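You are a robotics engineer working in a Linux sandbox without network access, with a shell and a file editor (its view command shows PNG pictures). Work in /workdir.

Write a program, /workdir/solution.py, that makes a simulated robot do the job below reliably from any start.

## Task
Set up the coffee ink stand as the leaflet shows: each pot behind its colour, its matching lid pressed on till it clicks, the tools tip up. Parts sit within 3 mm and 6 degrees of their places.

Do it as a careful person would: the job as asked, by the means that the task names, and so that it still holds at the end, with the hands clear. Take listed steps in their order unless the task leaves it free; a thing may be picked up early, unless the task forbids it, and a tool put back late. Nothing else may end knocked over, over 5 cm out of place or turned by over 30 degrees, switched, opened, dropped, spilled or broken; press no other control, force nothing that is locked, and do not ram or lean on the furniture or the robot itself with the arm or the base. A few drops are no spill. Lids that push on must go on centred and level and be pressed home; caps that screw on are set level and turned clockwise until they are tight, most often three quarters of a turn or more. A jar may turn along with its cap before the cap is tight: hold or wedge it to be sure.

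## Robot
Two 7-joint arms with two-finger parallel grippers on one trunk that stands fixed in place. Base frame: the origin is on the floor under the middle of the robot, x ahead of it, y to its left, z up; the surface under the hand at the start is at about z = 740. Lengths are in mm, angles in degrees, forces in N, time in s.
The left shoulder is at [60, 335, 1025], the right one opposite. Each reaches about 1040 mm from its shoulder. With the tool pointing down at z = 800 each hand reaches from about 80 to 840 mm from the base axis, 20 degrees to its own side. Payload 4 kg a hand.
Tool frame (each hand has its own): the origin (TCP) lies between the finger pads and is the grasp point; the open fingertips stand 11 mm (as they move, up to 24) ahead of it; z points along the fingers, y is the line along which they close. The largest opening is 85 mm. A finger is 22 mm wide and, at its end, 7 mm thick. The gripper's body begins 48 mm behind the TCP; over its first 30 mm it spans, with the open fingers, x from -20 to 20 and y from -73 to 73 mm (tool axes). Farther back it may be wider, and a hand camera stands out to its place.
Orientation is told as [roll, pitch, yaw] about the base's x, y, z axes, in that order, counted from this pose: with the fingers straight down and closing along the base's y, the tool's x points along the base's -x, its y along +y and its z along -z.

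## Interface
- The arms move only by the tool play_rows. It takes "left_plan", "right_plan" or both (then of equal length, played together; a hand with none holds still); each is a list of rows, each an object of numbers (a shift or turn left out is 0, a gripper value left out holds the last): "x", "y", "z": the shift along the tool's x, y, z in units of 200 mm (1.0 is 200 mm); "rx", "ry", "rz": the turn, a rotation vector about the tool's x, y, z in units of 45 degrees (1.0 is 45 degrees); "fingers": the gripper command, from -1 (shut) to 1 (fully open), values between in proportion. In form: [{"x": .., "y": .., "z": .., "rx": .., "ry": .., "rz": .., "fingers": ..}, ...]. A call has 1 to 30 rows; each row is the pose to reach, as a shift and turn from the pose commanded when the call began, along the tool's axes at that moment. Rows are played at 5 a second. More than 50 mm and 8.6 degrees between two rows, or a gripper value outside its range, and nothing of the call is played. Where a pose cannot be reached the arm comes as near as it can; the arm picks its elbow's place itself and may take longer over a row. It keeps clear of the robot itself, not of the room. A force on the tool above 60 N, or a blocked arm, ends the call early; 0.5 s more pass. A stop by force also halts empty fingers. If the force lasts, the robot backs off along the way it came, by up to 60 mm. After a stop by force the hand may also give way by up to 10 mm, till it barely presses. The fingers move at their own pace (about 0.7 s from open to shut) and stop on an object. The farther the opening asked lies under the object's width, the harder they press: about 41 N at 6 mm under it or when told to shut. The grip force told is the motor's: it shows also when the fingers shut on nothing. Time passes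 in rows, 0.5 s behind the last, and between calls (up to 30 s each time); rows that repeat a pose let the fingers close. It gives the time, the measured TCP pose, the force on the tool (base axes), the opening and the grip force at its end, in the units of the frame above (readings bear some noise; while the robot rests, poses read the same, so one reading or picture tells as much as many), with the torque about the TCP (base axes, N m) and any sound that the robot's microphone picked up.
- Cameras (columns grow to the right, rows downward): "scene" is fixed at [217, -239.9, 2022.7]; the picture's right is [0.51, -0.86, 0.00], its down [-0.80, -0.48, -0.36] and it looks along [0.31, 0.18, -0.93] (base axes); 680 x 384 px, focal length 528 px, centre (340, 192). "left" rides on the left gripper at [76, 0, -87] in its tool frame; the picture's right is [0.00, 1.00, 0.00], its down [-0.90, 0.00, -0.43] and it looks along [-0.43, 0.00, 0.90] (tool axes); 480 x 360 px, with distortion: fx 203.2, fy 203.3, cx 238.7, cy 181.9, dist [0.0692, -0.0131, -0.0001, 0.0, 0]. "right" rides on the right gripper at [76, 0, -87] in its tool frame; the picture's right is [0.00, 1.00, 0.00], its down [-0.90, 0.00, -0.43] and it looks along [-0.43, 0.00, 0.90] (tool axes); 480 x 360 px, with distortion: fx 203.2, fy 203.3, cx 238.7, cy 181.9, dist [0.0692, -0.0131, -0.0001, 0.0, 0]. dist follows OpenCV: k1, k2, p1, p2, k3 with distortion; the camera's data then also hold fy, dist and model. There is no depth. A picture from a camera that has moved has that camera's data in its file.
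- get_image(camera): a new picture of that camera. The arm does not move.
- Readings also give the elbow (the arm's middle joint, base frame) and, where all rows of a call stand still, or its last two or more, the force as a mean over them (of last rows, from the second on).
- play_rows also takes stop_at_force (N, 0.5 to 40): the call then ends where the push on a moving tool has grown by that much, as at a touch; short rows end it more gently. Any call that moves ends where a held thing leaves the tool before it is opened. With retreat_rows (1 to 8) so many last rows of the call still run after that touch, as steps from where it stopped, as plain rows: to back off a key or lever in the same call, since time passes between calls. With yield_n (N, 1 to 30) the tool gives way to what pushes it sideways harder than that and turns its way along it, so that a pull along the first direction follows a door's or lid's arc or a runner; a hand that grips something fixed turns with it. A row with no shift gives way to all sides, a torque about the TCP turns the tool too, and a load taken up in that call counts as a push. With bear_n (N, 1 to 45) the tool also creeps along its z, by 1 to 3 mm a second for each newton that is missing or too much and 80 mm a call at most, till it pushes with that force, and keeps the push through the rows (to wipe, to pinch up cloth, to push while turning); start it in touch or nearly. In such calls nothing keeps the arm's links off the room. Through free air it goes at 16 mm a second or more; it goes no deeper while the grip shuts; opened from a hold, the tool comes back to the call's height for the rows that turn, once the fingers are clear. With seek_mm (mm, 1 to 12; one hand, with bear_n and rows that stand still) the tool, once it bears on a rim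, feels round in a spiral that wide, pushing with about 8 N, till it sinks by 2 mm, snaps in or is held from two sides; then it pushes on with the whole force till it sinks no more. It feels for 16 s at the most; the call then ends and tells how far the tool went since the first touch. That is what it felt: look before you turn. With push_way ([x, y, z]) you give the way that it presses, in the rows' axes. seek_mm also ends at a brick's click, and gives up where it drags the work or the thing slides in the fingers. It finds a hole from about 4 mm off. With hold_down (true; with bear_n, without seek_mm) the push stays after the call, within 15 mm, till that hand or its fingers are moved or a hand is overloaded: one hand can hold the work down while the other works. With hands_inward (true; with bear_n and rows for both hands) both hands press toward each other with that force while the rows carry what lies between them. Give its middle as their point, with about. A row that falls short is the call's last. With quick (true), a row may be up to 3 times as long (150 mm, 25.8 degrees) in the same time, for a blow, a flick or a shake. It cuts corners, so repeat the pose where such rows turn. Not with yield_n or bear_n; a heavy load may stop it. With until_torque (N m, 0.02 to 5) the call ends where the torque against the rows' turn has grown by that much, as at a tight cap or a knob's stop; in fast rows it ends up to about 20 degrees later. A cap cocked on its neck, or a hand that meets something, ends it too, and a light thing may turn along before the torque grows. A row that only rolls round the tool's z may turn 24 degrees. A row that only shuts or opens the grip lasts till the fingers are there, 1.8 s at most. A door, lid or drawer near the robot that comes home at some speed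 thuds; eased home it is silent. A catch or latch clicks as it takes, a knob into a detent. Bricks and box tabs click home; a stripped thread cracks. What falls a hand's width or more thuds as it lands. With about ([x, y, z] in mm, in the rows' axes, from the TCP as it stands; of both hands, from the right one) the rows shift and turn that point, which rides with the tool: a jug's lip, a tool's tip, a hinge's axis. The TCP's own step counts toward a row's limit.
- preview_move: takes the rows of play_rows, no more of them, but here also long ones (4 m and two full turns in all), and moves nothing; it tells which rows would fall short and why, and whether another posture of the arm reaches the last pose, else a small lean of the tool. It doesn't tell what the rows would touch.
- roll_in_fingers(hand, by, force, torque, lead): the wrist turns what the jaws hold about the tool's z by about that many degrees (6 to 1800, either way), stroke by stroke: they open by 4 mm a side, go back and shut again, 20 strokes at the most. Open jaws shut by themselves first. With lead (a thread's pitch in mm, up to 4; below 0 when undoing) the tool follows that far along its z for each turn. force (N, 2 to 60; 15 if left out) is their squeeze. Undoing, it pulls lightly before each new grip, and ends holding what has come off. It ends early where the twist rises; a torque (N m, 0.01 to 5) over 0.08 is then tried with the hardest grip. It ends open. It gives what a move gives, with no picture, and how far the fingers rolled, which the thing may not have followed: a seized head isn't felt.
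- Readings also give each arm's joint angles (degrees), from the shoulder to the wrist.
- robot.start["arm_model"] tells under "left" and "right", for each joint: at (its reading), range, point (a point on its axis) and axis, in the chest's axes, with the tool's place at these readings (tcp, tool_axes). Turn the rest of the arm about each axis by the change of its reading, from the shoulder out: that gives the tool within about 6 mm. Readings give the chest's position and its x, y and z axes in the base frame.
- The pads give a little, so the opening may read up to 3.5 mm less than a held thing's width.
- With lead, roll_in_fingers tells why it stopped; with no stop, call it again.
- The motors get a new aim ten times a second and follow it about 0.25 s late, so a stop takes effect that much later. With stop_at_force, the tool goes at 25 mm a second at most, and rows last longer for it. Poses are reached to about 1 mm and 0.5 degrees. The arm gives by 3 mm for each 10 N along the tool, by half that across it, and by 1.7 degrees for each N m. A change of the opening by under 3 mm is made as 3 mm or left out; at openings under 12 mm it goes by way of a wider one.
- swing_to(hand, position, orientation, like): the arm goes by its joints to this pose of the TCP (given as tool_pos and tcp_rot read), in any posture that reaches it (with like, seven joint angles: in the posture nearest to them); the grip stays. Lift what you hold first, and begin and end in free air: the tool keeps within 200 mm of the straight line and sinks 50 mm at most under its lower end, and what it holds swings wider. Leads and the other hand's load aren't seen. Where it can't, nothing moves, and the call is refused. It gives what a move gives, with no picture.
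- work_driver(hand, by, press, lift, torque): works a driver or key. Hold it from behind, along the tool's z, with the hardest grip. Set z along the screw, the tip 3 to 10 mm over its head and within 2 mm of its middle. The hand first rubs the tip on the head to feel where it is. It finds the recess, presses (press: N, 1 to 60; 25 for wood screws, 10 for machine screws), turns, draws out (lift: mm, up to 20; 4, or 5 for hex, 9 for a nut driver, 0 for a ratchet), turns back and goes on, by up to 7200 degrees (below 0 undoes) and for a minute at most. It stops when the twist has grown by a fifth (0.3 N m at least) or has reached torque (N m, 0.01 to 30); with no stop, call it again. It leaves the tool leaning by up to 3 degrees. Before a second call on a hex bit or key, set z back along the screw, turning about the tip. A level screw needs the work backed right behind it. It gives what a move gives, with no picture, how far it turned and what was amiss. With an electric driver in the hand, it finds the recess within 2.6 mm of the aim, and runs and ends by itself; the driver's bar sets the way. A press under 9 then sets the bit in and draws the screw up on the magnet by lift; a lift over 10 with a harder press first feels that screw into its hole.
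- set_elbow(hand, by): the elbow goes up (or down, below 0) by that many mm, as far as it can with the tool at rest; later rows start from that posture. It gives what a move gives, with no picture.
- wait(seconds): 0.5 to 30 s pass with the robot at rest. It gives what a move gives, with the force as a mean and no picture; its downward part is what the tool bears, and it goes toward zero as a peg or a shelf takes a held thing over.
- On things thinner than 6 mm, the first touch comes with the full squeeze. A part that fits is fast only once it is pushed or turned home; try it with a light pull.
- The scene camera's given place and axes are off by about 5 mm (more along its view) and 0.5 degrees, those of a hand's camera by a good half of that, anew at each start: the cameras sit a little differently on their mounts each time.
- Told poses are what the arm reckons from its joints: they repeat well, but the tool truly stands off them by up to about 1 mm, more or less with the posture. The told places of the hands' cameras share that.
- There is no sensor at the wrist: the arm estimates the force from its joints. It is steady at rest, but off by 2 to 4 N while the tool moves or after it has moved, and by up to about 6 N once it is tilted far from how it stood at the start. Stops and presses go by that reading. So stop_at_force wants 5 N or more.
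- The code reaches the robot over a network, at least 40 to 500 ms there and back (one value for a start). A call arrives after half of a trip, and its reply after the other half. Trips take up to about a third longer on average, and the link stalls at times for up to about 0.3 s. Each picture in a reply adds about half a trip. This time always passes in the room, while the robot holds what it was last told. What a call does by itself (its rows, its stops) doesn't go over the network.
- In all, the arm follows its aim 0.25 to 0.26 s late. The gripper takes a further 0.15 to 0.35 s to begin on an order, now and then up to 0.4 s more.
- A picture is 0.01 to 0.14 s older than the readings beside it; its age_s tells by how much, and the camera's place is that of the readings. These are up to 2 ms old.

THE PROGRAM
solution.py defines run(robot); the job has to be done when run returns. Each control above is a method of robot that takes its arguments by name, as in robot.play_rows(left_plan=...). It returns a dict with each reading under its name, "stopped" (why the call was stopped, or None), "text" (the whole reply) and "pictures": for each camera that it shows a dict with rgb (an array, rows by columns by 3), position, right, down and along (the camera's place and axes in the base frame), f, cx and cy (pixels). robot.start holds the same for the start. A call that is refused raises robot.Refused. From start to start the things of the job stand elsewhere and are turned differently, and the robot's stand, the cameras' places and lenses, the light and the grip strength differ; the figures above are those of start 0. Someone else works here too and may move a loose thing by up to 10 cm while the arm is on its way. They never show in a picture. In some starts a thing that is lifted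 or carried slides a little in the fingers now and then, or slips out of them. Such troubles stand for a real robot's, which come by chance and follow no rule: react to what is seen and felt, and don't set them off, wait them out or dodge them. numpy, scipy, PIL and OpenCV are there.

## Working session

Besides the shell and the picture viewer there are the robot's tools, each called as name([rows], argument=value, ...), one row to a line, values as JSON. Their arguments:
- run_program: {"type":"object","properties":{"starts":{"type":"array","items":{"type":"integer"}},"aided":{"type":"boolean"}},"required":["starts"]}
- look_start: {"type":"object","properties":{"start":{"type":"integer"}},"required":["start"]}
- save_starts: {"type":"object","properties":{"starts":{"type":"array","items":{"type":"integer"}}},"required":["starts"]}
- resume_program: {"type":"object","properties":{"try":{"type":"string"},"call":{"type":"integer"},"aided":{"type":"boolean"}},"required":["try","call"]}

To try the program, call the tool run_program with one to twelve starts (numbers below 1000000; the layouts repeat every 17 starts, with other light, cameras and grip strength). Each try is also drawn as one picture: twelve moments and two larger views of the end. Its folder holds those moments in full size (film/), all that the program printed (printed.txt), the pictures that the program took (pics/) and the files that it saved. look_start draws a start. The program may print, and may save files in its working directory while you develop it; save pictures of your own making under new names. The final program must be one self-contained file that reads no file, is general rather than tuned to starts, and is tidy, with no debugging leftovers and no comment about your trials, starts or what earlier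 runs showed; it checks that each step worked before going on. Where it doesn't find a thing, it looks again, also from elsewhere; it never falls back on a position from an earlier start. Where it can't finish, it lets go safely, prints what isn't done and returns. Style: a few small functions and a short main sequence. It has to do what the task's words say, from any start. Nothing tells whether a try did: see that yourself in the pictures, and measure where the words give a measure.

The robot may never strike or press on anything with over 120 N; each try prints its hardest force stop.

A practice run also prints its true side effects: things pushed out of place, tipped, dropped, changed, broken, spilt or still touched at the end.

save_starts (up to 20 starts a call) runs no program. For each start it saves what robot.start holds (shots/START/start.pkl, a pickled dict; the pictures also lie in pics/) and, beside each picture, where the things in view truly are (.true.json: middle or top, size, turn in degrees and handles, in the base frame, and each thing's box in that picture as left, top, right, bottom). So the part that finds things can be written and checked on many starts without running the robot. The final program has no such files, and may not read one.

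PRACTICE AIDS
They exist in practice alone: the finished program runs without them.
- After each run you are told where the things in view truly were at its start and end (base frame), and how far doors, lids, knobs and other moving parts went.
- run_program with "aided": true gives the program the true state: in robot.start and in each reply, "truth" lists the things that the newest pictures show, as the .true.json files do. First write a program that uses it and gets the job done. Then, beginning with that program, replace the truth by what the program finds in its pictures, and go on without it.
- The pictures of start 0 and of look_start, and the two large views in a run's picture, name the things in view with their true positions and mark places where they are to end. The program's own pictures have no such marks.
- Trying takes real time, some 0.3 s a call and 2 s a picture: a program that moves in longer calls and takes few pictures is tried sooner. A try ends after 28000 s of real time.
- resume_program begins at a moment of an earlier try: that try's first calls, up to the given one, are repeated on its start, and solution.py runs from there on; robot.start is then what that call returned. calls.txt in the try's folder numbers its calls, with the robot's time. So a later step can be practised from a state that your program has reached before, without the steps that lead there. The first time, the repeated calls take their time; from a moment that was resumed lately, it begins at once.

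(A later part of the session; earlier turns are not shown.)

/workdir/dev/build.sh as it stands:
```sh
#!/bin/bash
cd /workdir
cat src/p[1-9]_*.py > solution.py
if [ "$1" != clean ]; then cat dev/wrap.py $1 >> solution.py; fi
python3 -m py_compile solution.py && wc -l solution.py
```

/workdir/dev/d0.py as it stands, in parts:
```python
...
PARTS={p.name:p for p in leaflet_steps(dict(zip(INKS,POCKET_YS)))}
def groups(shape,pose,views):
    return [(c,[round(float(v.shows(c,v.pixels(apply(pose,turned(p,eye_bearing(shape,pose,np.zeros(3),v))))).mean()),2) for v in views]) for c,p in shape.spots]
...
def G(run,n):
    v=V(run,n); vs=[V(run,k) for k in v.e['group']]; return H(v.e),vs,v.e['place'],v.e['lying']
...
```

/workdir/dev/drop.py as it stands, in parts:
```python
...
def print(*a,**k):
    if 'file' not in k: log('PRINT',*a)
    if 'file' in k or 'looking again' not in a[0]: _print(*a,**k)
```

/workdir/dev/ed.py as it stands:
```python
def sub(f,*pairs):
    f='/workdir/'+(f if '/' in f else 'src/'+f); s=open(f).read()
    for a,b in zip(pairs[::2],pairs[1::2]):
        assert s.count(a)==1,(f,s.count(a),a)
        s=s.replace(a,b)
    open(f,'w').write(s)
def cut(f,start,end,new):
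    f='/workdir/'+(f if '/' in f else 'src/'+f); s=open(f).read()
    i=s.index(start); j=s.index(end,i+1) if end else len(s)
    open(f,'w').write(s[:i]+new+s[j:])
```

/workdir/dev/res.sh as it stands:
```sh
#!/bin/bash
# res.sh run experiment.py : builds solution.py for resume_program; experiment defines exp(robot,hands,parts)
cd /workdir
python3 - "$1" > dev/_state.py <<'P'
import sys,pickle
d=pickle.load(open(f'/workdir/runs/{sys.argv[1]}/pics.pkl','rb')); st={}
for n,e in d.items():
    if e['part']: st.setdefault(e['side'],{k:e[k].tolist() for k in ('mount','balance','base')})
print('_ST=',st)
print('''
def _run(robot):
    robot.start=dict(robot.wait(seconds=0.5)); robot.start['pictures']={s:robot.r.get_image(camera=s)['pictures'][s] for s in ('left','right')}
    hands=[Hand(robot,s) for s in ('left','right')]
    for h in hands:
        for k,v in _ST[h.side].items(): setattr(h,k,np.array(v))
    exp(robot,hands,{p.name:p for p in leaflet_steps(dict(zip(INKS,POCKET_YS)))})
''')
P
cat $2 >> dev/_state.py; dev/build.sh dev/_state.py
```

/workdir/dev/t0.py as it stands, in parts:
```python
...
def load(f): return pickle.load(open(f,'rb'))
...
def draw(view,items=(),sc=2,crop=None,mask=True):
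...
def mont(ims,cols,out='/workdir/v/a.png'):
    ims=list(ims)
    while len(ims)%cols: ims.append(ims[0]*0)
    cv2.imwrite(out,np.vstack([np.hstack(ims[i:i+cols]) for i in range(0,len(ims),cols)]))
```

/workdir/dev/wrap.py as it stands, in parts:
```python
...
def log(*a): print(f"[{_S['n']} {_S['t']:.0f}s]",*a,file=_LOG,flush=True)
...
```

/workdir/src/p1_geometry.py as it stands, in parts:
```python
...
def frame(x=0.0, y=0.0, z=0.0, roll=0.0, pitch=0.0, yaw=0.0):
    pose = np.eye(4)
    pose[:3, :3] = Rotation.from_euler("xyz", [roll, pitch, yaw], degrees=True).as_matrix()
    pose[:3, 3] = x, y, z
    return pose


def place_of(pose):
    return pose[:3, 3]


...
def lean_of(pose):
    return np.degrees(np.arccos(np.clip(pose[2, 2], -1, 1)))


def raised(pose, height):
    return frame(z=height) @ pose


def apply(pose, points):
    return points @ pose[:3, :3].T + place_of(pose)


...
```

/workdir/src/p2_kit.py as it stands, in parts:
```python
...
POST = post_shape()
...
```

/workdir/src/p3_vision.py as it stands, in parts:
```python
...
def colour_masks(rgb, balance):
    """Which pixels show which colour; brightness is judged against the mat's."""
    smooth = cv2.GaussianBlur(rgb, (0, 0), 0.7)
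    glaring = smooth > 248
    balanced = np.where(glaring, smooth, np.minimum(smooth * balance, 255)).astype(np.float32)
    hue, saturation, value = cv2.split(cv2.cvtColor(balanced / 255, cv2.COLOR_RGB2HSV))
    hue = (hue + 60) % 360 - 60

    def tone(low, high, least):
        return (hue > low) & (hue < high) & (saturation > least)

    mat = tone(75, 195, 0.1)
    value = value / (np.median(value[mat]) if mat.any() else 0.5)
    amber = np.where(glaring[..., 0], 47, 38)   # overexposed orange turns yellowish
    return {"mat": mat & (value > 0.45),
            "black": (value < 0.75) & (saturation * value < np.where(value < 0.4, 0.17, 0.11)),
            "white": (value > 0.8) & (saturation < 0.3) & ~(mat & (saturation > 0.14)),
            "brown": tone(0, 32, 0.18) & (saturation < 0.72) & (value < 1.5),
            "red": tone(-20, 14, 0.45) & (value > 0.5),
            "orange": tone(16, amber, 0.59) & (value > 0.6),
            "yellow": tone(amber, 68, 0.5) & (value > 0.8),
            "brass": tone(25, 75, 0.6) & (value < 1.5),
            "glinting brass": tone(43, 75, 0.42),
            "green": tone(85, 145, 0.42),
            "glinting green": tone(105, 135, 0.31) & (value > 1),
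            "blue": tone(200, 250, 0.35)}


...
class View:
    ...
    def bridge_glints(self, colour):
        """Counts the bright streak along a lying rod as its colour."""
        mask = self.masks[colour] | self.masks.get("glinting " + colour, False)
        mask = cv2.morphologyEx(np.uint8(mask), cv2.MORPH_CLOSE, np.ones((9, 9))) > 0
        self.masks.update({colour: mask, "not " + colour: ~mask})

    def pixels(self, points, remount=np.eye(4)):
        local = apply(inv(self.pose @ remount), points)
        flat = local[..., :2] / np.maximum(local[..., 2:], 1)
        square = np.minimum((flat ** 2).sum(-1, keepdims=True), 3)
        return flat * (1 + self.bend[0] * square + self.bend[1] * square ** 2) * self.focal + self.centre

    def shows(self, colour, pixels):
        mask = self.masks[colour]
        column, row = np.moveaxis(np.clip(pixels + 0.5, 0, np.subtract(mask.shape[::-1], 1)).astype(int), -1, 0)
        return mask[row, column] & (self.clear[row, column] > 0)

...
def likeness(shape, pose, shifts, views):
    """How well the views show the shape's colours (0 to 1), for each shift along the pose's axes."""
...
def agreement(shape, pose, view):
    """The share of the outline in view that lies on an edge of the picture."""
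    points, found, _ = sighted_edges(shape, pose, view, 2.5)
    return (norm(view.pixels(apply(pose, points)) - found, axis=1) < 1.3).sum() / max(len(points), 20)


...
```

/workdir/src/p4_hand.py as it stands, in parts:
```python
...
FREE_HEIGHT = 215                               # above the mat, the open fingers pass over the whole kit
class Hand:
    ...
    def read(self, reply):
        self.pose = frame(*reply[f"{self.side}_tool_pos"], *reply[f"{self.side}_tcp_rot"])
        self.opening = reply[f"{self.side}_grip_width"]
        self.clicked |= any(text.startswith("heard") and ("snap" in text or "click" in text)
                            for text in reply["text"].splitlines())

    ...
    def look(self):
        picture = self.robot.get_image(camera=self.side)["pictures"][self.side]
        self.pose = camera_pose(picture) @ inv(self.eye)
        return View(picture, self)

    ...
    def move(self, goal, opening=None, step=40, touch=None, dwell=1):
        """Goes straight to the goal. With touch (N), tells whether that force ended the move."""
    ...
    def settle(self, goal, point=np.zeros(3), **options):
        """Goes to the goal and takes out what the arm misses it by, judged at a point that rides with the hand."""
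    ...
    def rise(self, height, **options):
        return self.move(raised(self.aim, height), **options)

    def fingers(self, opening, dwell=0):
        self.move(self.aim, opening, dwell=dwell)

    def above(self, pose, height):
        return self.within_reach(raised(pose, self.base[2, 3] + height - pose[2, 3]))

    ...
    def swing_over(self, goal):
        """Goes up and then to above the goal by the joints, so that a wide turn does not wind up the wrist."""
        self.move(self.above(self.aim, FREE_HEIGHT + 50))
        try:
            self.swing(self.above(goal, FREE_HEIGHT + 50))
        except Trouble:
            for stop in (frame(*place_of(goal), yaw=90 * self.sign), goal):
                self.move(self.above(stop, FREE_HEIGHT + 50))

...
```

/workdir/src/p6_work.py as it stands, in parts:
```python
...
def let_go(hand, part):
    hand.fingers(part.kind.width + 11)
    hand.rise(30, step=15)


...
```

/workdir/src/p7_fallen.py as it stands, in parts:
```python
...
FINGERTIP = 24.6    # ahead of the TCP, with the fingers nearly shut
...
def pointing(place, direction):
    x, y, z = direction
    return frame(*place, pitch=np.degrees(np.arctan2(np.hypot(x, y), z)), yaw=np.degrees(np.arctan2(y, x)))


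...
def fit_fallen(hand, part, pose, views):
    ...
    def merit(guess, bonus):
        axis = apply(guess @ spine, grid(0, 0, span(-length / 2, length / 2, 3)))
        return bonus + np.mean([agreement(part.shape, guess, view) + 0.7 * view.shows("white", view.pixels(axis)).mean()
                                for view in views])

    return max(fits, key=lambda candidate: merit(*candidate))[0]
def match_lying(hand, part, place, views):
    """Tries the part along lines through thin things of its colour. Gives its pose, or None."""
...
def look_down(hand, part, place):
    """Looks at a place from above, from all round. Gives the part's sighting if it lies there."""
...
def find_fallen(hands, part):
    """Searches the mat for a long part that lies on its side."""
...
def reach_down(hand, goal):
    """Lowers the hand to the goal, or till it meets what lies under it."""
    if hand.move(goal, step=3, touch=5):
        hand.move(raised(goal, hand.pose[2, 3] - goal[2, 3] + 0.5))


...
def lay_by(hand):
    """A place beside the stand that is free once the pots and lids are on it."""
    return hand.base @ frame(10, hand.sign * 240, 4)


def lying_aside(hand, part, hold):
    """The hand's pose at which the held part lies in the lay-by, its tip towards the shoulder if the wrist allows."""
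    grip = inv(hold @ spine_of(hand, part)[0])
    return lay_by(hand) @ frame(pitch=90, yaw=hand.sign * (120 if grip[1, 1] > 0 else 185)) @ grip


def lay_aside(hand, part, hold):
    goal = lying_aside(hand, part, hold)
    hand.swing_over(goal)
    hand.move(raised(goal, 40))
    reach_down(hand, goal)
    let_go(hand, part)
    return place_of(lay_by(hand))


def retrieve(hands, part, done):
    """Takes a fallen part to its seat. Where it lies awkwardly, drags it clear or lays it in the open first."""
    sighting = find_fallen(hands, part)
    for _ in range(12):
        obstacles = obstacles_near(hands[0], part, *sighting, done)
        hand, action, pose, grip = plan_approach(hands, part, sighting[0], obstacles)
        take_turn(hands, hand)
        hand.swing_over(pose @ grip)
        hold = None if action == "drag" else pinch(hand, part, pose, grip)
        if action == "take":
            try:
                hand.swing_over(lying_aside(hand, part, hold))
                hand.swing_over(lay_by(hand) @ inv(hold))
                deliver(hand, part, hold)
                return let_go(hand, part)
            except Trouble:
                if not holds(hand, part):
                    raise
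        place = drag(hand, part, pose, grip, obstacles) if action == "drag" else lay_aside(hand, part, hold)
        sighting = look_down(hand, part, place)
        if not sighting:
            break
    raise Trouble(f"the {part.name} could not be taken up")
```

View /workdir/v/a.png

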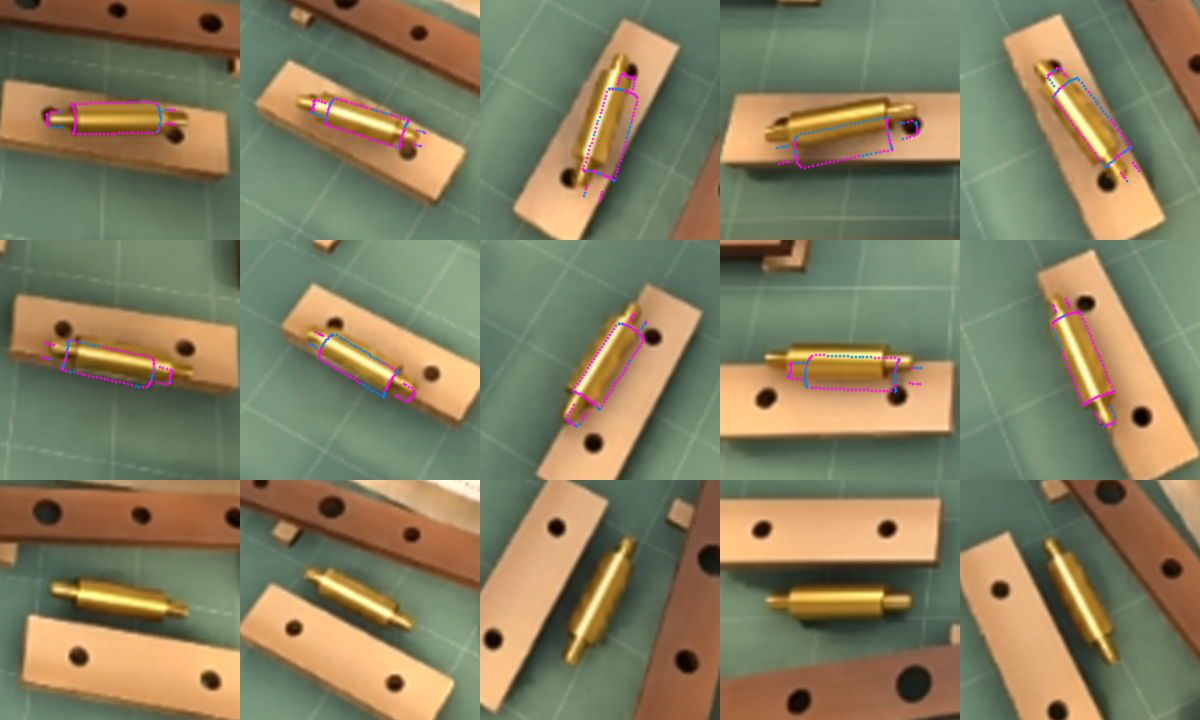

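```bash
cd /workdir/dev && nproc && cat > d12.py <<'E'
import os; os.environ['OMP_NUM_THREADS']=os.environ['OPENBLAS_NUM_THREADS']='1'
exec(open('d0.py').read())
import multiprocessing as mp
cv2.setNumThreads(0)
cases=[]
for d in sorted(glob.glob('/workdir/runs/0[23]*/pics.pkl')):
    run=d.split('/')[-2]
    if run<'029': continue
    seen={}
    for n,e in load(d).items():
        if 'group' not in e or len(e['group'])!=5 or not e['truth'] or not e['part'] or sys.argv[1] not in e['part']: continue
        w=e['part'].split()[-1]
        c=[t for t in e['truth'] if t['name'].split()[-1]==w and (t['tilt']>25)]
        if not c or norm(c[0]['centre'][:2]-e['place'][:2])>125: continue
        key=tuple(np.round(np.array(c[0]['centre'])/6)); seen[key]=seen.get(key,0)+1
        if seen[key]<=2: cases.append((run,n,e['part'],c[0]['centre']))
def one(c):
    run,n,name,centre=c; h,vs,place,_=G(run,n); part=PARTS[name]; P=match_lying(h,part,place,vs)
    return None if P is None else place_of(P@frame(z=part.kind.height/2))-centre, norm(centre[:2]-place[:2])
with mp.Pool() as p: R=p.map(one,cases)
ok=[r for r,_ in R if r is not None and norm(r)<4]
print(len(ok),'of',len(R),np.std(ok,0))
for c,(r,d) in zip(cases,R):
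    if r is None or norm(r)>=4: print(c[:3],round(d),r)
E
time python3 d12.py post; python3 - <<'E'
exec(open('d0.py').read())
for run,n in (('034_start110',896),('034_start110',687),('034_start18',660),('032_start108',790)):
    h,vs,place,P=G(run,n); out=[]
    v=vs[0]; c=[t['centre'] for t in (v.e['truth'] or []) if 'post' in t['name'] and t['tilt']>5] or [place_of(P@frame(z=33))]
    x,y=v.pixels(np.array(c[0])).astype(int)
    s=cv2.GaussianBlur(v.rgb,(0,0),.7)*v.e['balance']; hsv=cv2.cvtColor((s/255).astype(np.float32),cv2.COLOR_RGB2HSV)
    print(np.percentile(hsv[y-4:y+5,x-10:x+10,0],[5,25,50,75,95]).round(),np.histogram(hsv[y-40:y+40,x-50:x+50,0][v.masks['brass'][y-40:y+40,x-50:x+50]],range(25,58,3))[0])
E
```

```text
2
48 of 66 [1.1  0.68 0.68]
('029_start17', 522, 'right post') 28 None
('029_start17', 579, 'right post') 28 None
('029_start17', 642, 'right post') 10 None
('029_start17', 879, 'left post') 71 [ 69.82  29.16 -32.83]
('029_start17', 900, 'left post') 74 None
('029_start18', 620, 'right post') 1 None
('029_start18', 802, 'right post') 1 None
('030_start17', 859, 'left post') 87 [0.57 0.79 6.19]
('030_start17', 871, 'left post') 1 None
('030_start17', 1330, 'left post') 52 [2.96 0.6  3.3 ]
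('030_start17', 1342, 'left post') 3 [2.79 0.41 3.3 ]
('034_start110', 649, 'left post') 106 None
('034_start110', 856, 'left post') 11 [5.36 1.09 0.71]
('034_start110', 896, 'left post') 9 None
('034_start110', 1040, 'left post') 1 None
('034_start110', 1098, 'left post') 95 None
('034_start110', 1257, 'left post') 106 [  3.23   2.17 -13.57]
('034_start110', 1269, 'left post') 4 [  2.79   3.46 -13.56]
[39. 44. 48. 56. 66.] [92 34 16 19 28 36 68 55 15  2]
[40. 43. 46. 47. 48.] [205  62  15  20  49  70 116  94   1   0]
[37. 40. 42. 45. 48.] [ 0  0  0 24 69 79 29  0  0  0]
[ 41.  42.  49. 125. 140.] [  0   0   0   0   0 206  48  19   1   0]
real	1m20.981s
user	2m31.531s
sys	0m1.945s
```

```bash
cd /workdir && python3 - <<'E'
exec(open('dev/ed.py').read())
sub('p3_vision.py',
'"glinting brass": tone(43, 75, 0.42),','"glinting brass": tone(34, 75, 0.6) | tone(41, 75, 0.42),',
'"glinting green": tone(105, 135, 0.31) & (value > 1),','"glinting green": tone(85, 145, 0.42) | tone(105, 135, 0.31) & (value > 1),',
'mask = self.masks[colour] | self.masks.get("glinting " + colour, False)','mask = self.masks.get("glinting " + colour, self.masks[colour])')
E
cd dev; python3 d12.py post; cd ..; python3 - <<'E'
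exec(open('dev/ed.py').read())
sub('p7_fallen.py',
'''        return bonus + np.mean([agreement(part.shape, guess, view) + 0.7 * view.shows("white", view.pixels(axis)).mean()
                                for view in views])
''','''        outline = [agreement(part.shape, guess, view) + 0.7 * view.shows("white", view.pixels(axis)).mean() for view in views]
        return bonus + np.mean(outline) + likeness(part.shape, guess, np.zeros((1, 3)), views)[0]
''')
E
cd dev; python3 d12.py post
```

```text
46 of 66 [0.89 0.68 0.68]
('029_start17', 522, 'right post') 28 None
('029_start17', 579, 'right post') 28 None
('029_start17', 642, 'right post') 10 [ 16.2   28.13 -20.12]
('029_start17', 879, 'left post') 71 [ 69.95  28.94 -32.82]
('029_start17', 900, 'left post') 74 None
('029_start18', 594, 'right post') 1 None
('029_start18', 620, 'right post') 1 None
('029_start18', 760, 'right post') 35 [-9.6   4.6  -0.32]
('029_start18', 802, 'right post') 1 None
('030_start17', 859, 'left post') 87 [0.56 0.79 6.2 ]
('030_start17', 871, 'left post') 1 None
('030_start17', 1330, 'left post') 52 [2.95 0.6  3.3 ]
('030_start17', 1342, 'left post') 3 [2.79 0.39 3.3 ]
('034_start110', 649, 'left post') 106 [ 10.07   2.7  -13.48]
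('034_start110', 856, 'left post') 11 [5.39 1.1  0.71]
('034_start110', 896, 'left post') 9 None
('034_start110', 1040, 'left post') 1 None
('034_start110', 1098, 'left post') 95 None
('034_start110', 1257, 'left post') 106 None
('034_start110', 1269, 'left post') 4 [  2.58   3.24 -13.57]
49 of 66 [1.21 0.69 0.87]
('029_start17', 522, 'right post') 28 None
('029_start17', 579, 'right post') 28 None
('029_start17', 642, 'right post') 10 None
('029_start17', 879, 'left post') 71 [ 69.95  28.94 -32.82]
('029_start17', 900, 'left post') 74 None
('029_start18', 594, 'right post') 1 None
('029_start18', 620, 'right post') 1 None
('029_start18', 760, 'right post') 35 [-9.6   4.6  -0.32]
('029_start18', 802, 'right post') 1 None
('030_start17', 859, 'left post') 87 [0.56 0.79 6.2 ]
('030_start17', 1330, 'left post') 52 [2.95 0.6  3.3 ]
('030_start17', 1342, 'left post') 3 [2.79 0.39 3.3 ]
('034_start110', 649, 'left post') 106 [ 10.07   2.7  -13.48]
('034_start110', 856, 'left post') 11 [5.39 1.1  0.71]
('034_start110', 896, 'left post') 9 None
('034_start110', 1040, 'left post') 1 None
('034_start110', 1257, 'left post') 106 [ 2.97  0.99 -3.03]
```

```bash
cd /workdir/dev && cat > d11.py <<'E'
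exec(open('d0.py').read())
ims=[];ms=[]
for run,n,k in (('029_start17',522,4),('029_start18',594,4),('029_start18',620,4),('029_start18',760,4),('034_start110',649,4),('034_start110',896,0),('034_start110',896,3)):
    h,vs,place,P=G(run,n); v=vs[k]
    t=[t for t in vs[0].e['truth'] if 'post' in t['name'] and t['tilt']>5][0]
    ims.append(draw(v,[],sc=2,crop=(t['centre'],(180,180)))); v.bridge_glints('brass'); v.rgb=v.rgb*np.where(v.masks['brass'],1,.3)[...,None]
    ms.append(draw(v,[],sc=2,crop=(t['centre'],(180,180))))
    if n==896:
        P=pointing(t['centre']+[0,1,.6],(0,1,0))@frame(z=-33)
        for v in vs: v.bridge_glints('brass')
        print(groups(POST,P,vs),[agreement(POST,P,v) for v in vs])
mont(ims+ms,7)
E
python3 d11.py | cut -c1-300 | head -1
```

```text
Traceback (most recent call last):
  File "/workdir/dev/d11.py", line 9, in <module>
    P=pointing(t['centre']+[0,1,.6],(0,1,0))@frame(z=-33)
      ~~~~~~~~^^^^^^^^^^^^^^^^^^^^^^^^^^^^^^
  File "/workdir/src/p7_fallen.py", line 19, in pointing
    return frame(*place, pitch=np.degrees(np.arctan2(np.hypot(x, y), z)), yaw=np.degrees(np.arctan2(y, x)))
TypeError: frame() got multiple values for argument 'pitch'
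```

View /workdir/v/a.png

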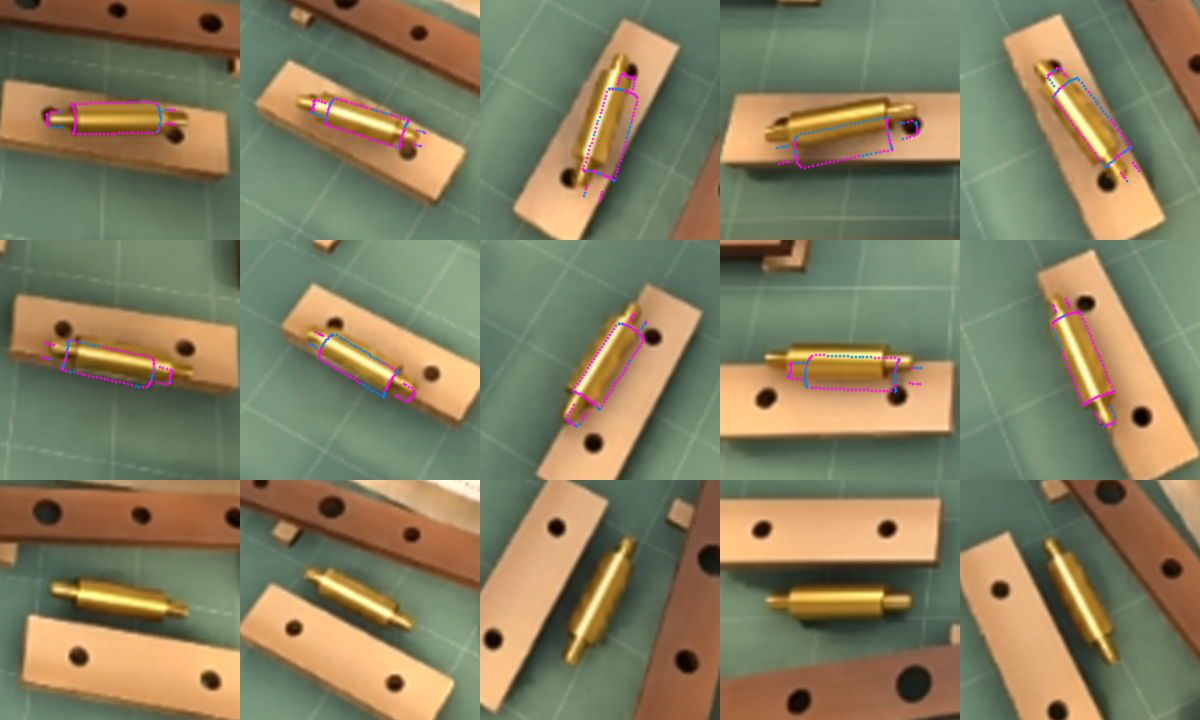

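```bash
cd /workdir/dev && sed -i "s/t\['centre'\]+\[0,1,.6\]/np.add(t['centre'],[0,1,.6])/" d11.py && python3 d11.py | cut -c1-300 | sed -n 1p
```

```text
[('brass', [1.0, 1.0, 1.0, 1.0, 1.0]), ('not brass', [1.0, 1.0, 1.0, 0.64, 1.0])] [np.float64(0.9047619047619048), np.float64(0.7047619047619048), np.float64(0.7142857142857143), np.float64(0.7047619047619048), np.float64(0.8)]
```

View /workdir/v/a.png

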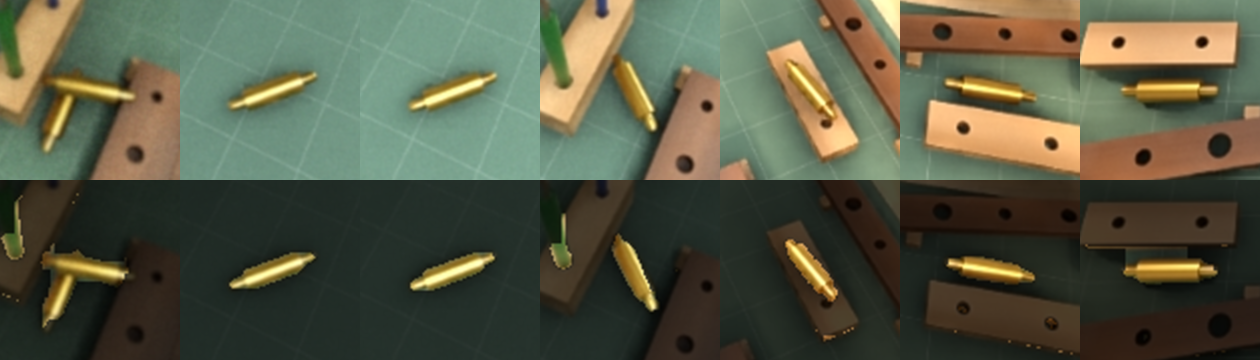

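```bash
cd /workdir/dev && cat > d11.py <<'E'
exec(open('d0.py').read())
part=PARTS['left post']
ff=fit_fallen
def sh(tag,P,views): print('  ',tag,(place_of(P@frame(z=33))-t['centre']).round(1),round(lean_of(P)),round(np.degrees(np.arctan2(P[1,2],P[0,2]))),np.round([agreement(part.shape,P,v) for v in views],2),likeness(part.shape,P,np.zeros((1,3)),views))
def fit_fallen(hand,part,pose,views):
    r=ff(hand,part,pose,views); cnt[0]+=1
    if cnt[0]<3: sh('in ',pose,views); sh('out',r,views)
    return r
for run,n in (('029_start18',594),('029_start18',620),('029_start18',760),('034_start110',896),('034_start110',649),('034_start110',856)):
    h,vs,place,P=G(run,n); cnt=[0]
    t=[t for t in vs[0].e['truth'] if 'post' in t['name'] and t['tilt']>5][0]; print(n,t['yaw']+90,[[u['centre'] for u in v.e['truth'] if 'post' in u['name'] and u['tilt']>5] for v in vs[::4]])
    Q=match_lying(h,part,place,vs)
E
python3 d11.py | cut -c1-150
```

```text
594 45.0 [[[572.0, -241.0, 757.0]], [[572.0, -241.0, 757.0]]]
   in  [-3.4 -1.7 -1. ] 101 42 [0.72 0.67 0.83 0.49 0.8 ] [0.98]
   out [ 1.8 -3.1 -0.5] 90 47 [0.81 0.65 0.84 0.79 0.76] [0.69]
   in  [-1.1 -1.3 -4.3] 86 45 [0.57 0.79 0.7  0.56 0.88] [0.99]
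   out [ 1.9 -3.  -0.5] 90 -133 [0.83 0.61 0.81 0.81 0.75] [0.69]
620 225.0 [[[572.0, -241.0, 757.0]], [[572.0, -241.0, 757.0]]]
   in  [-0.  -0.3 -6.2] 90 -135 [0.67 0.59 0.41 0.64 0.74] [0.97]
   out [ 1.4 -3.2 -0.5] 90 -133 [0.9  0.63 0.88 0.68 0.79] [0.7]
   in  [-2.  -0.8 -6.2] 90 -133 [0.77 0.66 0.8  0.69 0.86] [0.99]
   out [ 1.4 -3.2 -0.5] 90 47 [0.87 0.64 0.89 0.71 0.79] [0.7]
760 -40.0 [[[652.0, -85.0, 757.0]], [[652.0, -85.0, 757.0]]]
   in  [-6.1  4.4 -0.8] 83 -31 [0.49 0.52 0.63 0.4  0.63] [0.96]
   out [-9.6  4.6 -0.3] 90 -33 [0.63 0.58 0.64 0.67 0.7 ] [0.93]
896 90.0 [[[729.0, 112.0, 757.0]], [[729.0, 112.0, 757.0]]]
   in  [-0.   4.4 -2.5] 90 -90 [0.56 0.46 0.48 0.33 0.53] [0.96]
   out [-10.9   1.3   0.6] 90 90 [0.55 0.63 0.71 0.69 0.62] [0.52]
   in  [ 1.5  1.8 -4.4] 86 87 [0.6  0.65 0.55 0.55 0.74] [0.96]
   out [-10.8   1.5   0.6] 90 90 [0.59 0.59 0.7  0.65 0.7 ] [0.52]
649 -80.0 [[[695.0, 100.0, 771.0]], [[695.0, 100.0, 771.0]]]
   in  [ 3.7 -6.3 -1.2] 72 -83 [0.52 0.65 0.51 0.52 0.68] [0.96]
   out [ 10.1   2.7 -13.5] 90 -85 [0.85 0.77 0.76 0.65 0.78] [0.7]
856 -89.0 [[[738.0, 112.0, 757.0]], [[738.0, 112.0, 757.0]]]
   in  [1.4 3.6 3.6] 86 -90 [0.6  0.42 0.6  0.7  0.56] [0.99]
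   out [5.4 1.1 0.7] 90 91 [0.87 0.87 0.7  0.62 0.87] [0.61]
```

```bash
cd /workdir/dev; python3 d12.py pen | cut -c1-90 > /tmp/pen0; python3 d12.py brush > /tmp/br0; cd /workdir && python3 - <<'E'
exec(open('dev/ed.py').read())
sub('p3_vision.py','''        self.masks.update({colour: mask, "not " + colour: ~mask})
''','''        self.masks.update({colour: mask, "not " + colour: ~mask})
        if colour == "brass":
            self.rgb = np.where(mask[..., None], np.float32([255, 255, 0]), self.rgb)
''')
E
cd dev; python3 d12.py post; cat /tmp/pen0 /tmp/br0
```

```text
57 of 66 [0.84 0.91 0.63]
('029_start17', 522, 'right post') 28 None
('029_start17', 579, 'right post') 28 None
('029_start17', 642, 'right post') 10 None
('029_start17', 879, 'left post') 71 [ 66.76  28.27 -32.85]
('029_start17', 900, 'left post') 74 [ 64.92  26.79 -36.85]
('030_start17', 859, 'left post') 87 [1.33 0.63 6.42]
('030_start17', 871, 'left post') 1 None
('030_start17', 1330, 'left post') 52 [2.55 0.5  3.3 ]
('030_start17', 1342, 'left post') 3 [2.29 0.53 3.3 ]
20 of 23 [1.05 1.07 0.83]
('029_start18', 1627, 'pen') 82 [-4.11  0.47 -0.11]
('034_start108', 812, 'pen') 2 [-24.27   0.38  10.1 ]
('034_start108', 961, 'pen') 3 [-0.31 -4.04 -0.68]
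29 of 30 [1.35 0.56 1.17]
('031_start20', 2005, 'brush') 80 [ -5.05 -39.42   1.24]
```

```bash
cd /workdir/dev; python3 d12.py fork; cd /workdir && python3 - <<'E'
exec(open('dev/ed.py').read())
sub('p3_vision.py','''        if colour == "brass":
            self.rgb = np.where(mask[..., None], np.float32([255, 255, 0]), self.rgb)
''','''        self.rgb = np.where(mask[..., None], np.float32([255, 255, 0]), self.rgb)
''')
E
cd dev; for w in pen brush fork; do python3 d12.py $w; done
```

```text
14 of 16 [0.85 0.27 0.78]
('031_start20', 2191, 'fork') 56 None
('031_start20', 2363, 'fork') 56 None
19 of 23 [1.21 1.26 0.71]
('029_start18', 1702, 'pen') 26 [-3.43  0.47  2.  ]
('031_start20', 1517, 'pen') 25 [-5.79 -1.6   6.75]
('031_start20', 1612, 'pen') 55 [24.01  4.91  9.47]
('034_start108', 812, 'pen') 2 [-28.06   0.69  11.16]
28 of 30 [1.28 0.64 1.  ]
('030_start20', 1188, 'brush') 3 None
('031_start20', 1979, 'brush') 9 None
13 of 16 [1.47 0.77 1.07]
('031_start20', 2363, 'fork') 56 [-1.12 37.58  4.96]
('034_start105', 1297, 'fork') 2 [-4.62 -0.89  6.23]
('034_start108', 1692, 'fork') 3 [-2.07 -1.07  3.93]
```

```bash
cd /workdir && python3 - <<'E'
exec(open('dev/ed.py').read())
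sub('p3_vision.py','''        self.rgb = np.where(mask[..., None], np.float32([255, 255, 0]), self.rgb)
''','''        if colour == "brass":
            self.rgb = np.where(mask[..., None], np.float32([255, 255, 0]), self.rgb)
''','"""Counts the bright streak along a lying rod as its colour."""','"""Counts the bright streak along a lying rod as its colour; on brass, where it looks like an edge, paints it over."""')
E
cat > dev/x4.py <<'E'
def exp(robot,hands,parts):
    L=list(parts.values()); part=parts['left post']; hand=hands[0]; place=np.array([700,95,770.])
    def tr(): return [(np.round(apply(inv(hand.pose),np.array(t['centre'])),1),t['tilt']) for t in _S['truth'] if 'post' in t['name'] and t['tilt']>5]
    for back,along in ((0.5,0),(2.5,0),(0.5,10),(2.5,10),(0.5,20),(2.5,20)):
        s=look_down(hand,part,place) or find_fallen(hands,part); hand=hands[0]
        pose=s[0]
        if pose[1,2]*hand.sign<0: pose=pose@frame(z=66,roll=180)
        grip=frame(4,0,33+along,pitch=-90)@frame(z=FINGERTIP); place=place_of(pose@frame(z=33))
        try:
            hand.swing_over(pose@grip); hand.move(raised(pose@grip,40),opening=38); hand.settle(raised(pose@grip,35),opening=24)
            goal=raised(pose@grip,-7)
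            hit=hand.move(goal,step=3,touch=5); z=hand.pose[2,3]-goal[2,3]
            hand.move(raised(goal,z+back)); low=hand.aim
            hand.fingers(0); log('EXP',back,along,hit,round(z,1),hand.opening,_S['last'][hand.side+'_finger_force'],_S['last'][hand.side+'_force'],tr())
            hand.rise(30,step=15); hand.look(); log('EXP  up',hand.opening,_S['last'][hand.side+'_finger_force'],tr())
            hand.move(hand.aim,dwell=15); hand.look(); log('EXP  wait',hand.opening,_S['last'][hand.side+'_finger_force'],tr())
            hand.move(low,step=5,touch=5)
        except Trouble as e: log('EXP',e)
        let_go(hand,part)
E
dev/res.sh 034_start110 dev/x4.py
```

```text
1304 solution.py
```

resume_program(try="034_start110", call=612, aided=true)

```text
start 110: the program ran to its end; ended at 826 s after 52 calls; force stops 0; side effects: ink post is still touched; picture: runs/035_start110/film.png
truly, at the start (base frame, mm): pale coffee ink pot middle [615.0, 220.0, 768.0], turned -90.0 degrees; light coffee ink pot middle [535.0, 140.0, 768.0], turned -90.0 degrees; strong coffee ink pot middle [535.0, 220.0, 768.0], turned -90.0 degrees; dark coffee ink pot middle [615.0, 140.0, 768.0], turned -90.0 degrees; rail post middle [695.0, 130.0, 784.0], turned -90.0 degrees; rail post middle [695.0, 70.0, 784.0], turned -90.0 degrees; tool rail middle [760.0, 100.0, 762.0], turned -90.0 degrees; inking fork middle [695.0, -240.0, 825.0], turned -90.0 degrees; wash brush middle [695.0, -170.0, 828.0], turned -90.0 degrees; dip pen middle [695.0, -110.0, 826.0], turned -90.0 degrees; pot lid middle [535.0, -320.0, 755.0], turned -90.0 degrees; pot lid middle [599.0, -313.0, 755.0], turned -100.0 degrees; pot lid middle [615.0, -240.0, 755.0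], turned -90.0 degrees; pot lid middle [552.0, -222.0, 755.0], turned -90.0 degrees; ink stand base middle [565.0, -50.0, 760.0], turned -90.0 degrees; ink stand project board middle [635.0, -50.0, 764.0], turned -90.0 degrees
truly, at the end (base frame, mm): pale coffee ink pot middle [541.0, 33.0, 776.0], turned -90.0 degrees; light coffee ink pot middle [541.0, -23.0, 776.0], turned -90.0 degrees; strong coffee ink pot middle [541.0, -78.0, 776.0], turned -89.0 degrees; dark coffee ink pot middle [541.0, -133.0, 776.0], turned -94.0 degrees; rail post middle [628.0, 89.0, 787.0], turned 17.0 degrees; rail post middle [600.0, -142.0, 792.0], turned -87.0 degrees; tool rail middle [760.0, 100.0, 762.0], turned -90.0 degrees; inking fork middle [695.0, -239.0, 825.0], turned -90.0 degrees; wash brush middle [695.0, -170.0, 828.0], turned -90.0 degrees; dip pen middle [695.0, -110.0, 826.0], turned -90.0 degrees; pot lid middle [541.0, 33.0, 794.0], turned -90.0 degrees; pot lid middle [541.0, -23.0, 794.0], turned -99.0 degrees; pot lid middle [541.0, -78.0, 794.0], turned -90.0 degrees; pot lid middle [541.0, -133.0, 794.0], turned -90.0 degrees; ink stand project board middle [635.0, -50.0, 764.0], turned -90.0 degrees; ink stand base middle [565.0, -50.0, 760.0], turned -90.0 degrees
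                                ~~~~~~~~~~^^^^^^^^^^^^^^^^^^^^^^^^^^^
KeyError: 'left_finger_force'
```

```bash
cd /workdir && grep "EXP\|Error" runs/035*/log.txt | sed 's/  */ /g' | cut -c1-170 | head -30
```

```text
[23 782s] EXP 0.5 0 True 5.2 15.6 34.7 [-1.0, -0.3, 1.4] [(array([ 7.6, 1. , -19.2]), 90)]
[24 784s] EXP the left arm fell short (stopped in row 4 (left hand): the held thing left the tool)
[48 824s] EXP 2.5 0 False 1.8 15.6 34.7 [-0.5, 1.3, -0.5] [(array([ -0.1, 1.1, -17.6]), 90)]
 hand.rise(30,step=15); hand.look(); log('EXP up',hand.opening,_S['last'][hand.side+'_finger_force'],tr())
KeyError: 'left_finger_force'
```

```bash
cd /workdir && sed -i "s/hand.opening,_S\['last'\]\[hand.side+'_finger_force'\],tr()/hand.opening,tr()/g; s/for back,along in .*/for back,along in ((-1,0),(2.5,0),(0.5,0),(0.5,10),(-1,10),(0.5,20),(-1,20),(4,0)):/" dev/x4.py && dev/res.sh 034_start110 dev/x4.py
```

```text
1304 solution.py
```

resume_program(try="034_start110", call=612, aided=true)

```text
start 110: the program ran to its end; ended at 1137 s after 234 calls; force stops 0; side effects: none; picture: runs/036_start110/film.png
truly, at the start (base frame, mm): pale coffee ink pot middle [615.0, 220.0, 768.0], turned -90.0 degrees; light coffee ink pot middle [535.0, 140.0, 768.0], turned -90.0 degrees; strong coffee ink pot middle [535.0, 220.0, 768.0], turned -90.0 degrees; dark coffee ink pot middle [615.0, 140.0, 768.0], turned -90.0 degrees; rail post middle [695.0, 130.0, 784.0], turned -90.0 degrees; rail post middle [695.0, 70.0, 784.0], turned -90.0 degrees; tool rail middle [760.0, 100.0, 762.0], turned -90.0 degrees; inking fork middle [695.0, -240.0, 825.0], turned -90.0 degrees; wash brush middle [695.0, -170.0, 828.0], turned -90.0 degrees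; dip pen middle [695.0, -110.0, 826.0], turned -90.0 degrees; pot lid middle [535.0, -320.0, 755.0], turned -90.0 degrees; pot lid middle [599.0, -313.0, 755.0], turned -100.0 degrees; pot lid middle [615.0, -240.0, 755.0], turned -90.0 degrees; pot lid middle [552.0, -222.0, 755.0], turned -90.0 degrees; ink stand base middle [565.0, -50.0, 760.0], turned -90.0 degrees; ink stand project board middle [635.0, -50.0, 764.0], turned -90.0 degrees
truly, at the end (base frame, mm): pale coffee ink pot middle [541.0, 33.0, 776.0], turned -90.0 degrees; light coffee ink pot middle [541.0, -23.0, 776.0], turned -90.0 degrees; strong coffee ink pot middle [541.0, -78.0, 776.0], turned -89.0 degrees; dark coffee ink pot middle [541.0, -133.0, 776.0], turned -94.0 degrees; rail post middle [703.0, 97.0, 771.0], turned -166.0 degrees; rail post middle [600.0, -142.0, 792.0], turned -87.0 degrees; tool rail middle [760.0, 100.0, 762.0], turned -90.0 degrees; inking fork middle [695.0, -240.0, 825.0], turned -90.0 degrees; wash brush middle [695.0, -170.0, 828.0], turned -90.0 degrees; dip pen middle [695.0, -110.0, 826.0], turned -90.0 degrees; pot lid middle [541.0, 33.0, 794.0], turned -90.0 degrees; pot lid middle [541.0, -23.0, 794.0], turned -99.0 degrees; pot lid middle [541.0, -78.0, 794.0], turned -90.0 degrees; pot lid middle [541.0, -133.0, 794.0], turned -90.0 degrees; ink stand project board middle [635.0, -50.0, 764.0], turned -90.0 degrees; ink stand base middle [565.0, -50.0, 760.0], turned -90.0 degrees
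```

```bash
cd /workdir && grep "EXP\|Error" runs/036*/log.txt | sed 's/  */ /g' | cut -c1-150 | head -30
```

```text
[23 783s] EXP -1 0 True 2.3 15.6 34.3 [-2.2, 1.5, 3.7] [(array([ -2.3, 1. , -16.1]), 90)]
[25 784s] EXP up 15.6 [(array([ -1.9, 0.5, -16.4]), 90)]
[27 788s] EXP wait 15.6 [(array([ -1.9, 0.5, -16.5]), 90)]
[52 832s] EXP 2.5 0 True 2.2 15.6 34.8 [-0.9, 2.3, 0.7] [(array([ -2.5, 1. , -18.4]), 90)]
[54 833s] EXP up 15.6 [(array([ -2.5, 0.8, -18.2]), 90)]
[56 837s] EXP wait 15.6 [(array([ -2.5, 0.7, -18.1]), 90)]
[80 880s] EXP 0.5 0 True 2.4 15.6 34.7 [-1.6, 1.8, 1.9] [(array([ 0.2, 0.7, -16.2]), 90)]
[82 882s] EXP up 15.6 [(array([ -0.6, 1.3, -15.8]), 90)]
[84 886s] EXP wait 15.6 [(array([ -0.6, 1.3, -15.8]), 90)]
[109 928s] EXP 0.5 10 True 3.3 15.6 35.0 [-0.9, 0.2, 1.8] [(array([-11.6, 0.8, -16.8]), 90)]
[111 930s] EXP up 15.6 [(array([-12.4, 0.6, -16.2]), 90)]
[113 934s] EXP wait 15.6 [(array([-12.2, 0.6, -16.5]), 90)]
[138 978s] EXP -1 10 False 2.1 15.6 34.7 [-2.0, 0.9, 3.5] [(array([-11.9, 0.3, -15.9]), 90)]
[140 980s] EXP up 15.6 [(array([-11.4, 0.7, -15.9]), 90)]
[142 984s] EXP wait 15.6 [(array([-11.4, 0.6, -15.9]), 90)]
[167 1029s] EXP 0.5 20 False 1.4 15.6 34.8 [-2.0, 1.0, 1.3] [(array([-21.3, 0.6, -15.4]), 90)]
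[169 1030s] EXP up 15.6 [(array([-21.2, 0.3, -15.7]), 90)]
[171 1034s] EXP wait 15.6 [(array([-21. , 1.3, -15.7]), 90)]
[196 1078s] EXP -1 20 False 1.8 15.6 35.3 [-1.7, 0.5, 2.2] [(array([-19.2, 0.6, -15.8]), 90)]
[198 1079s] EXP up 15.6 [(array([-19.7, 0.5, -16.2]), 90)]
[200 1083s] EXP wait 15.6 [(array([-19.6, 0.4, -16.2]), 90)]
[225 1127s] EXP 4 0 False 1.3 15.6 34.1 [-0.6, 0.2, 0.4] [(array([ -0.2, 0.4, -19.5]), 90)]
[227 1128s] EXP up 15.6 [(array([ 0.3, 0.7, -20. ]), 90)]
[229 1132s] EXP wait 15.6 [(array([ 0.2, 0.7, -19.7]), 90)]
```

```bash
cd /workdir && python3 - <<'E'
exec(open('dev/ed.py').read())
cut('p7_fallen.py','def lay_aside','def retrieve','''def lay_aside(hand, part, hold):
    """Lays the held part in the lay-by or, if the arm does not get there, on whatever is below it."""
    goal = lying_aside(hand, part, hold)
    try:
        hand.swing_over(goal)
        hand.move(raised(goal, 40), step=25)
    finally:
        if hand.opening > 4:
            reach_down(hand, raised(hand.aim, goal[2, 3] - hand.aim[2, 3]))
        let_go(hand, part)
    return place_of(lay_by(hand))


''')
sub('p4_hand.py','self.move(self.above(self.aim, FREE_HEIGHT + 50))','self.move(self.above(self.aim, FREE_HEIGHT + 50), step=25)',
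'self.move(self.above(stop, FREE_HEIGHT + 50))','self.move(self.above(stop, FREE_HEIGHT + 50), step=25)')
E
dev/build.sh
```

```text
1280 solution.py
```

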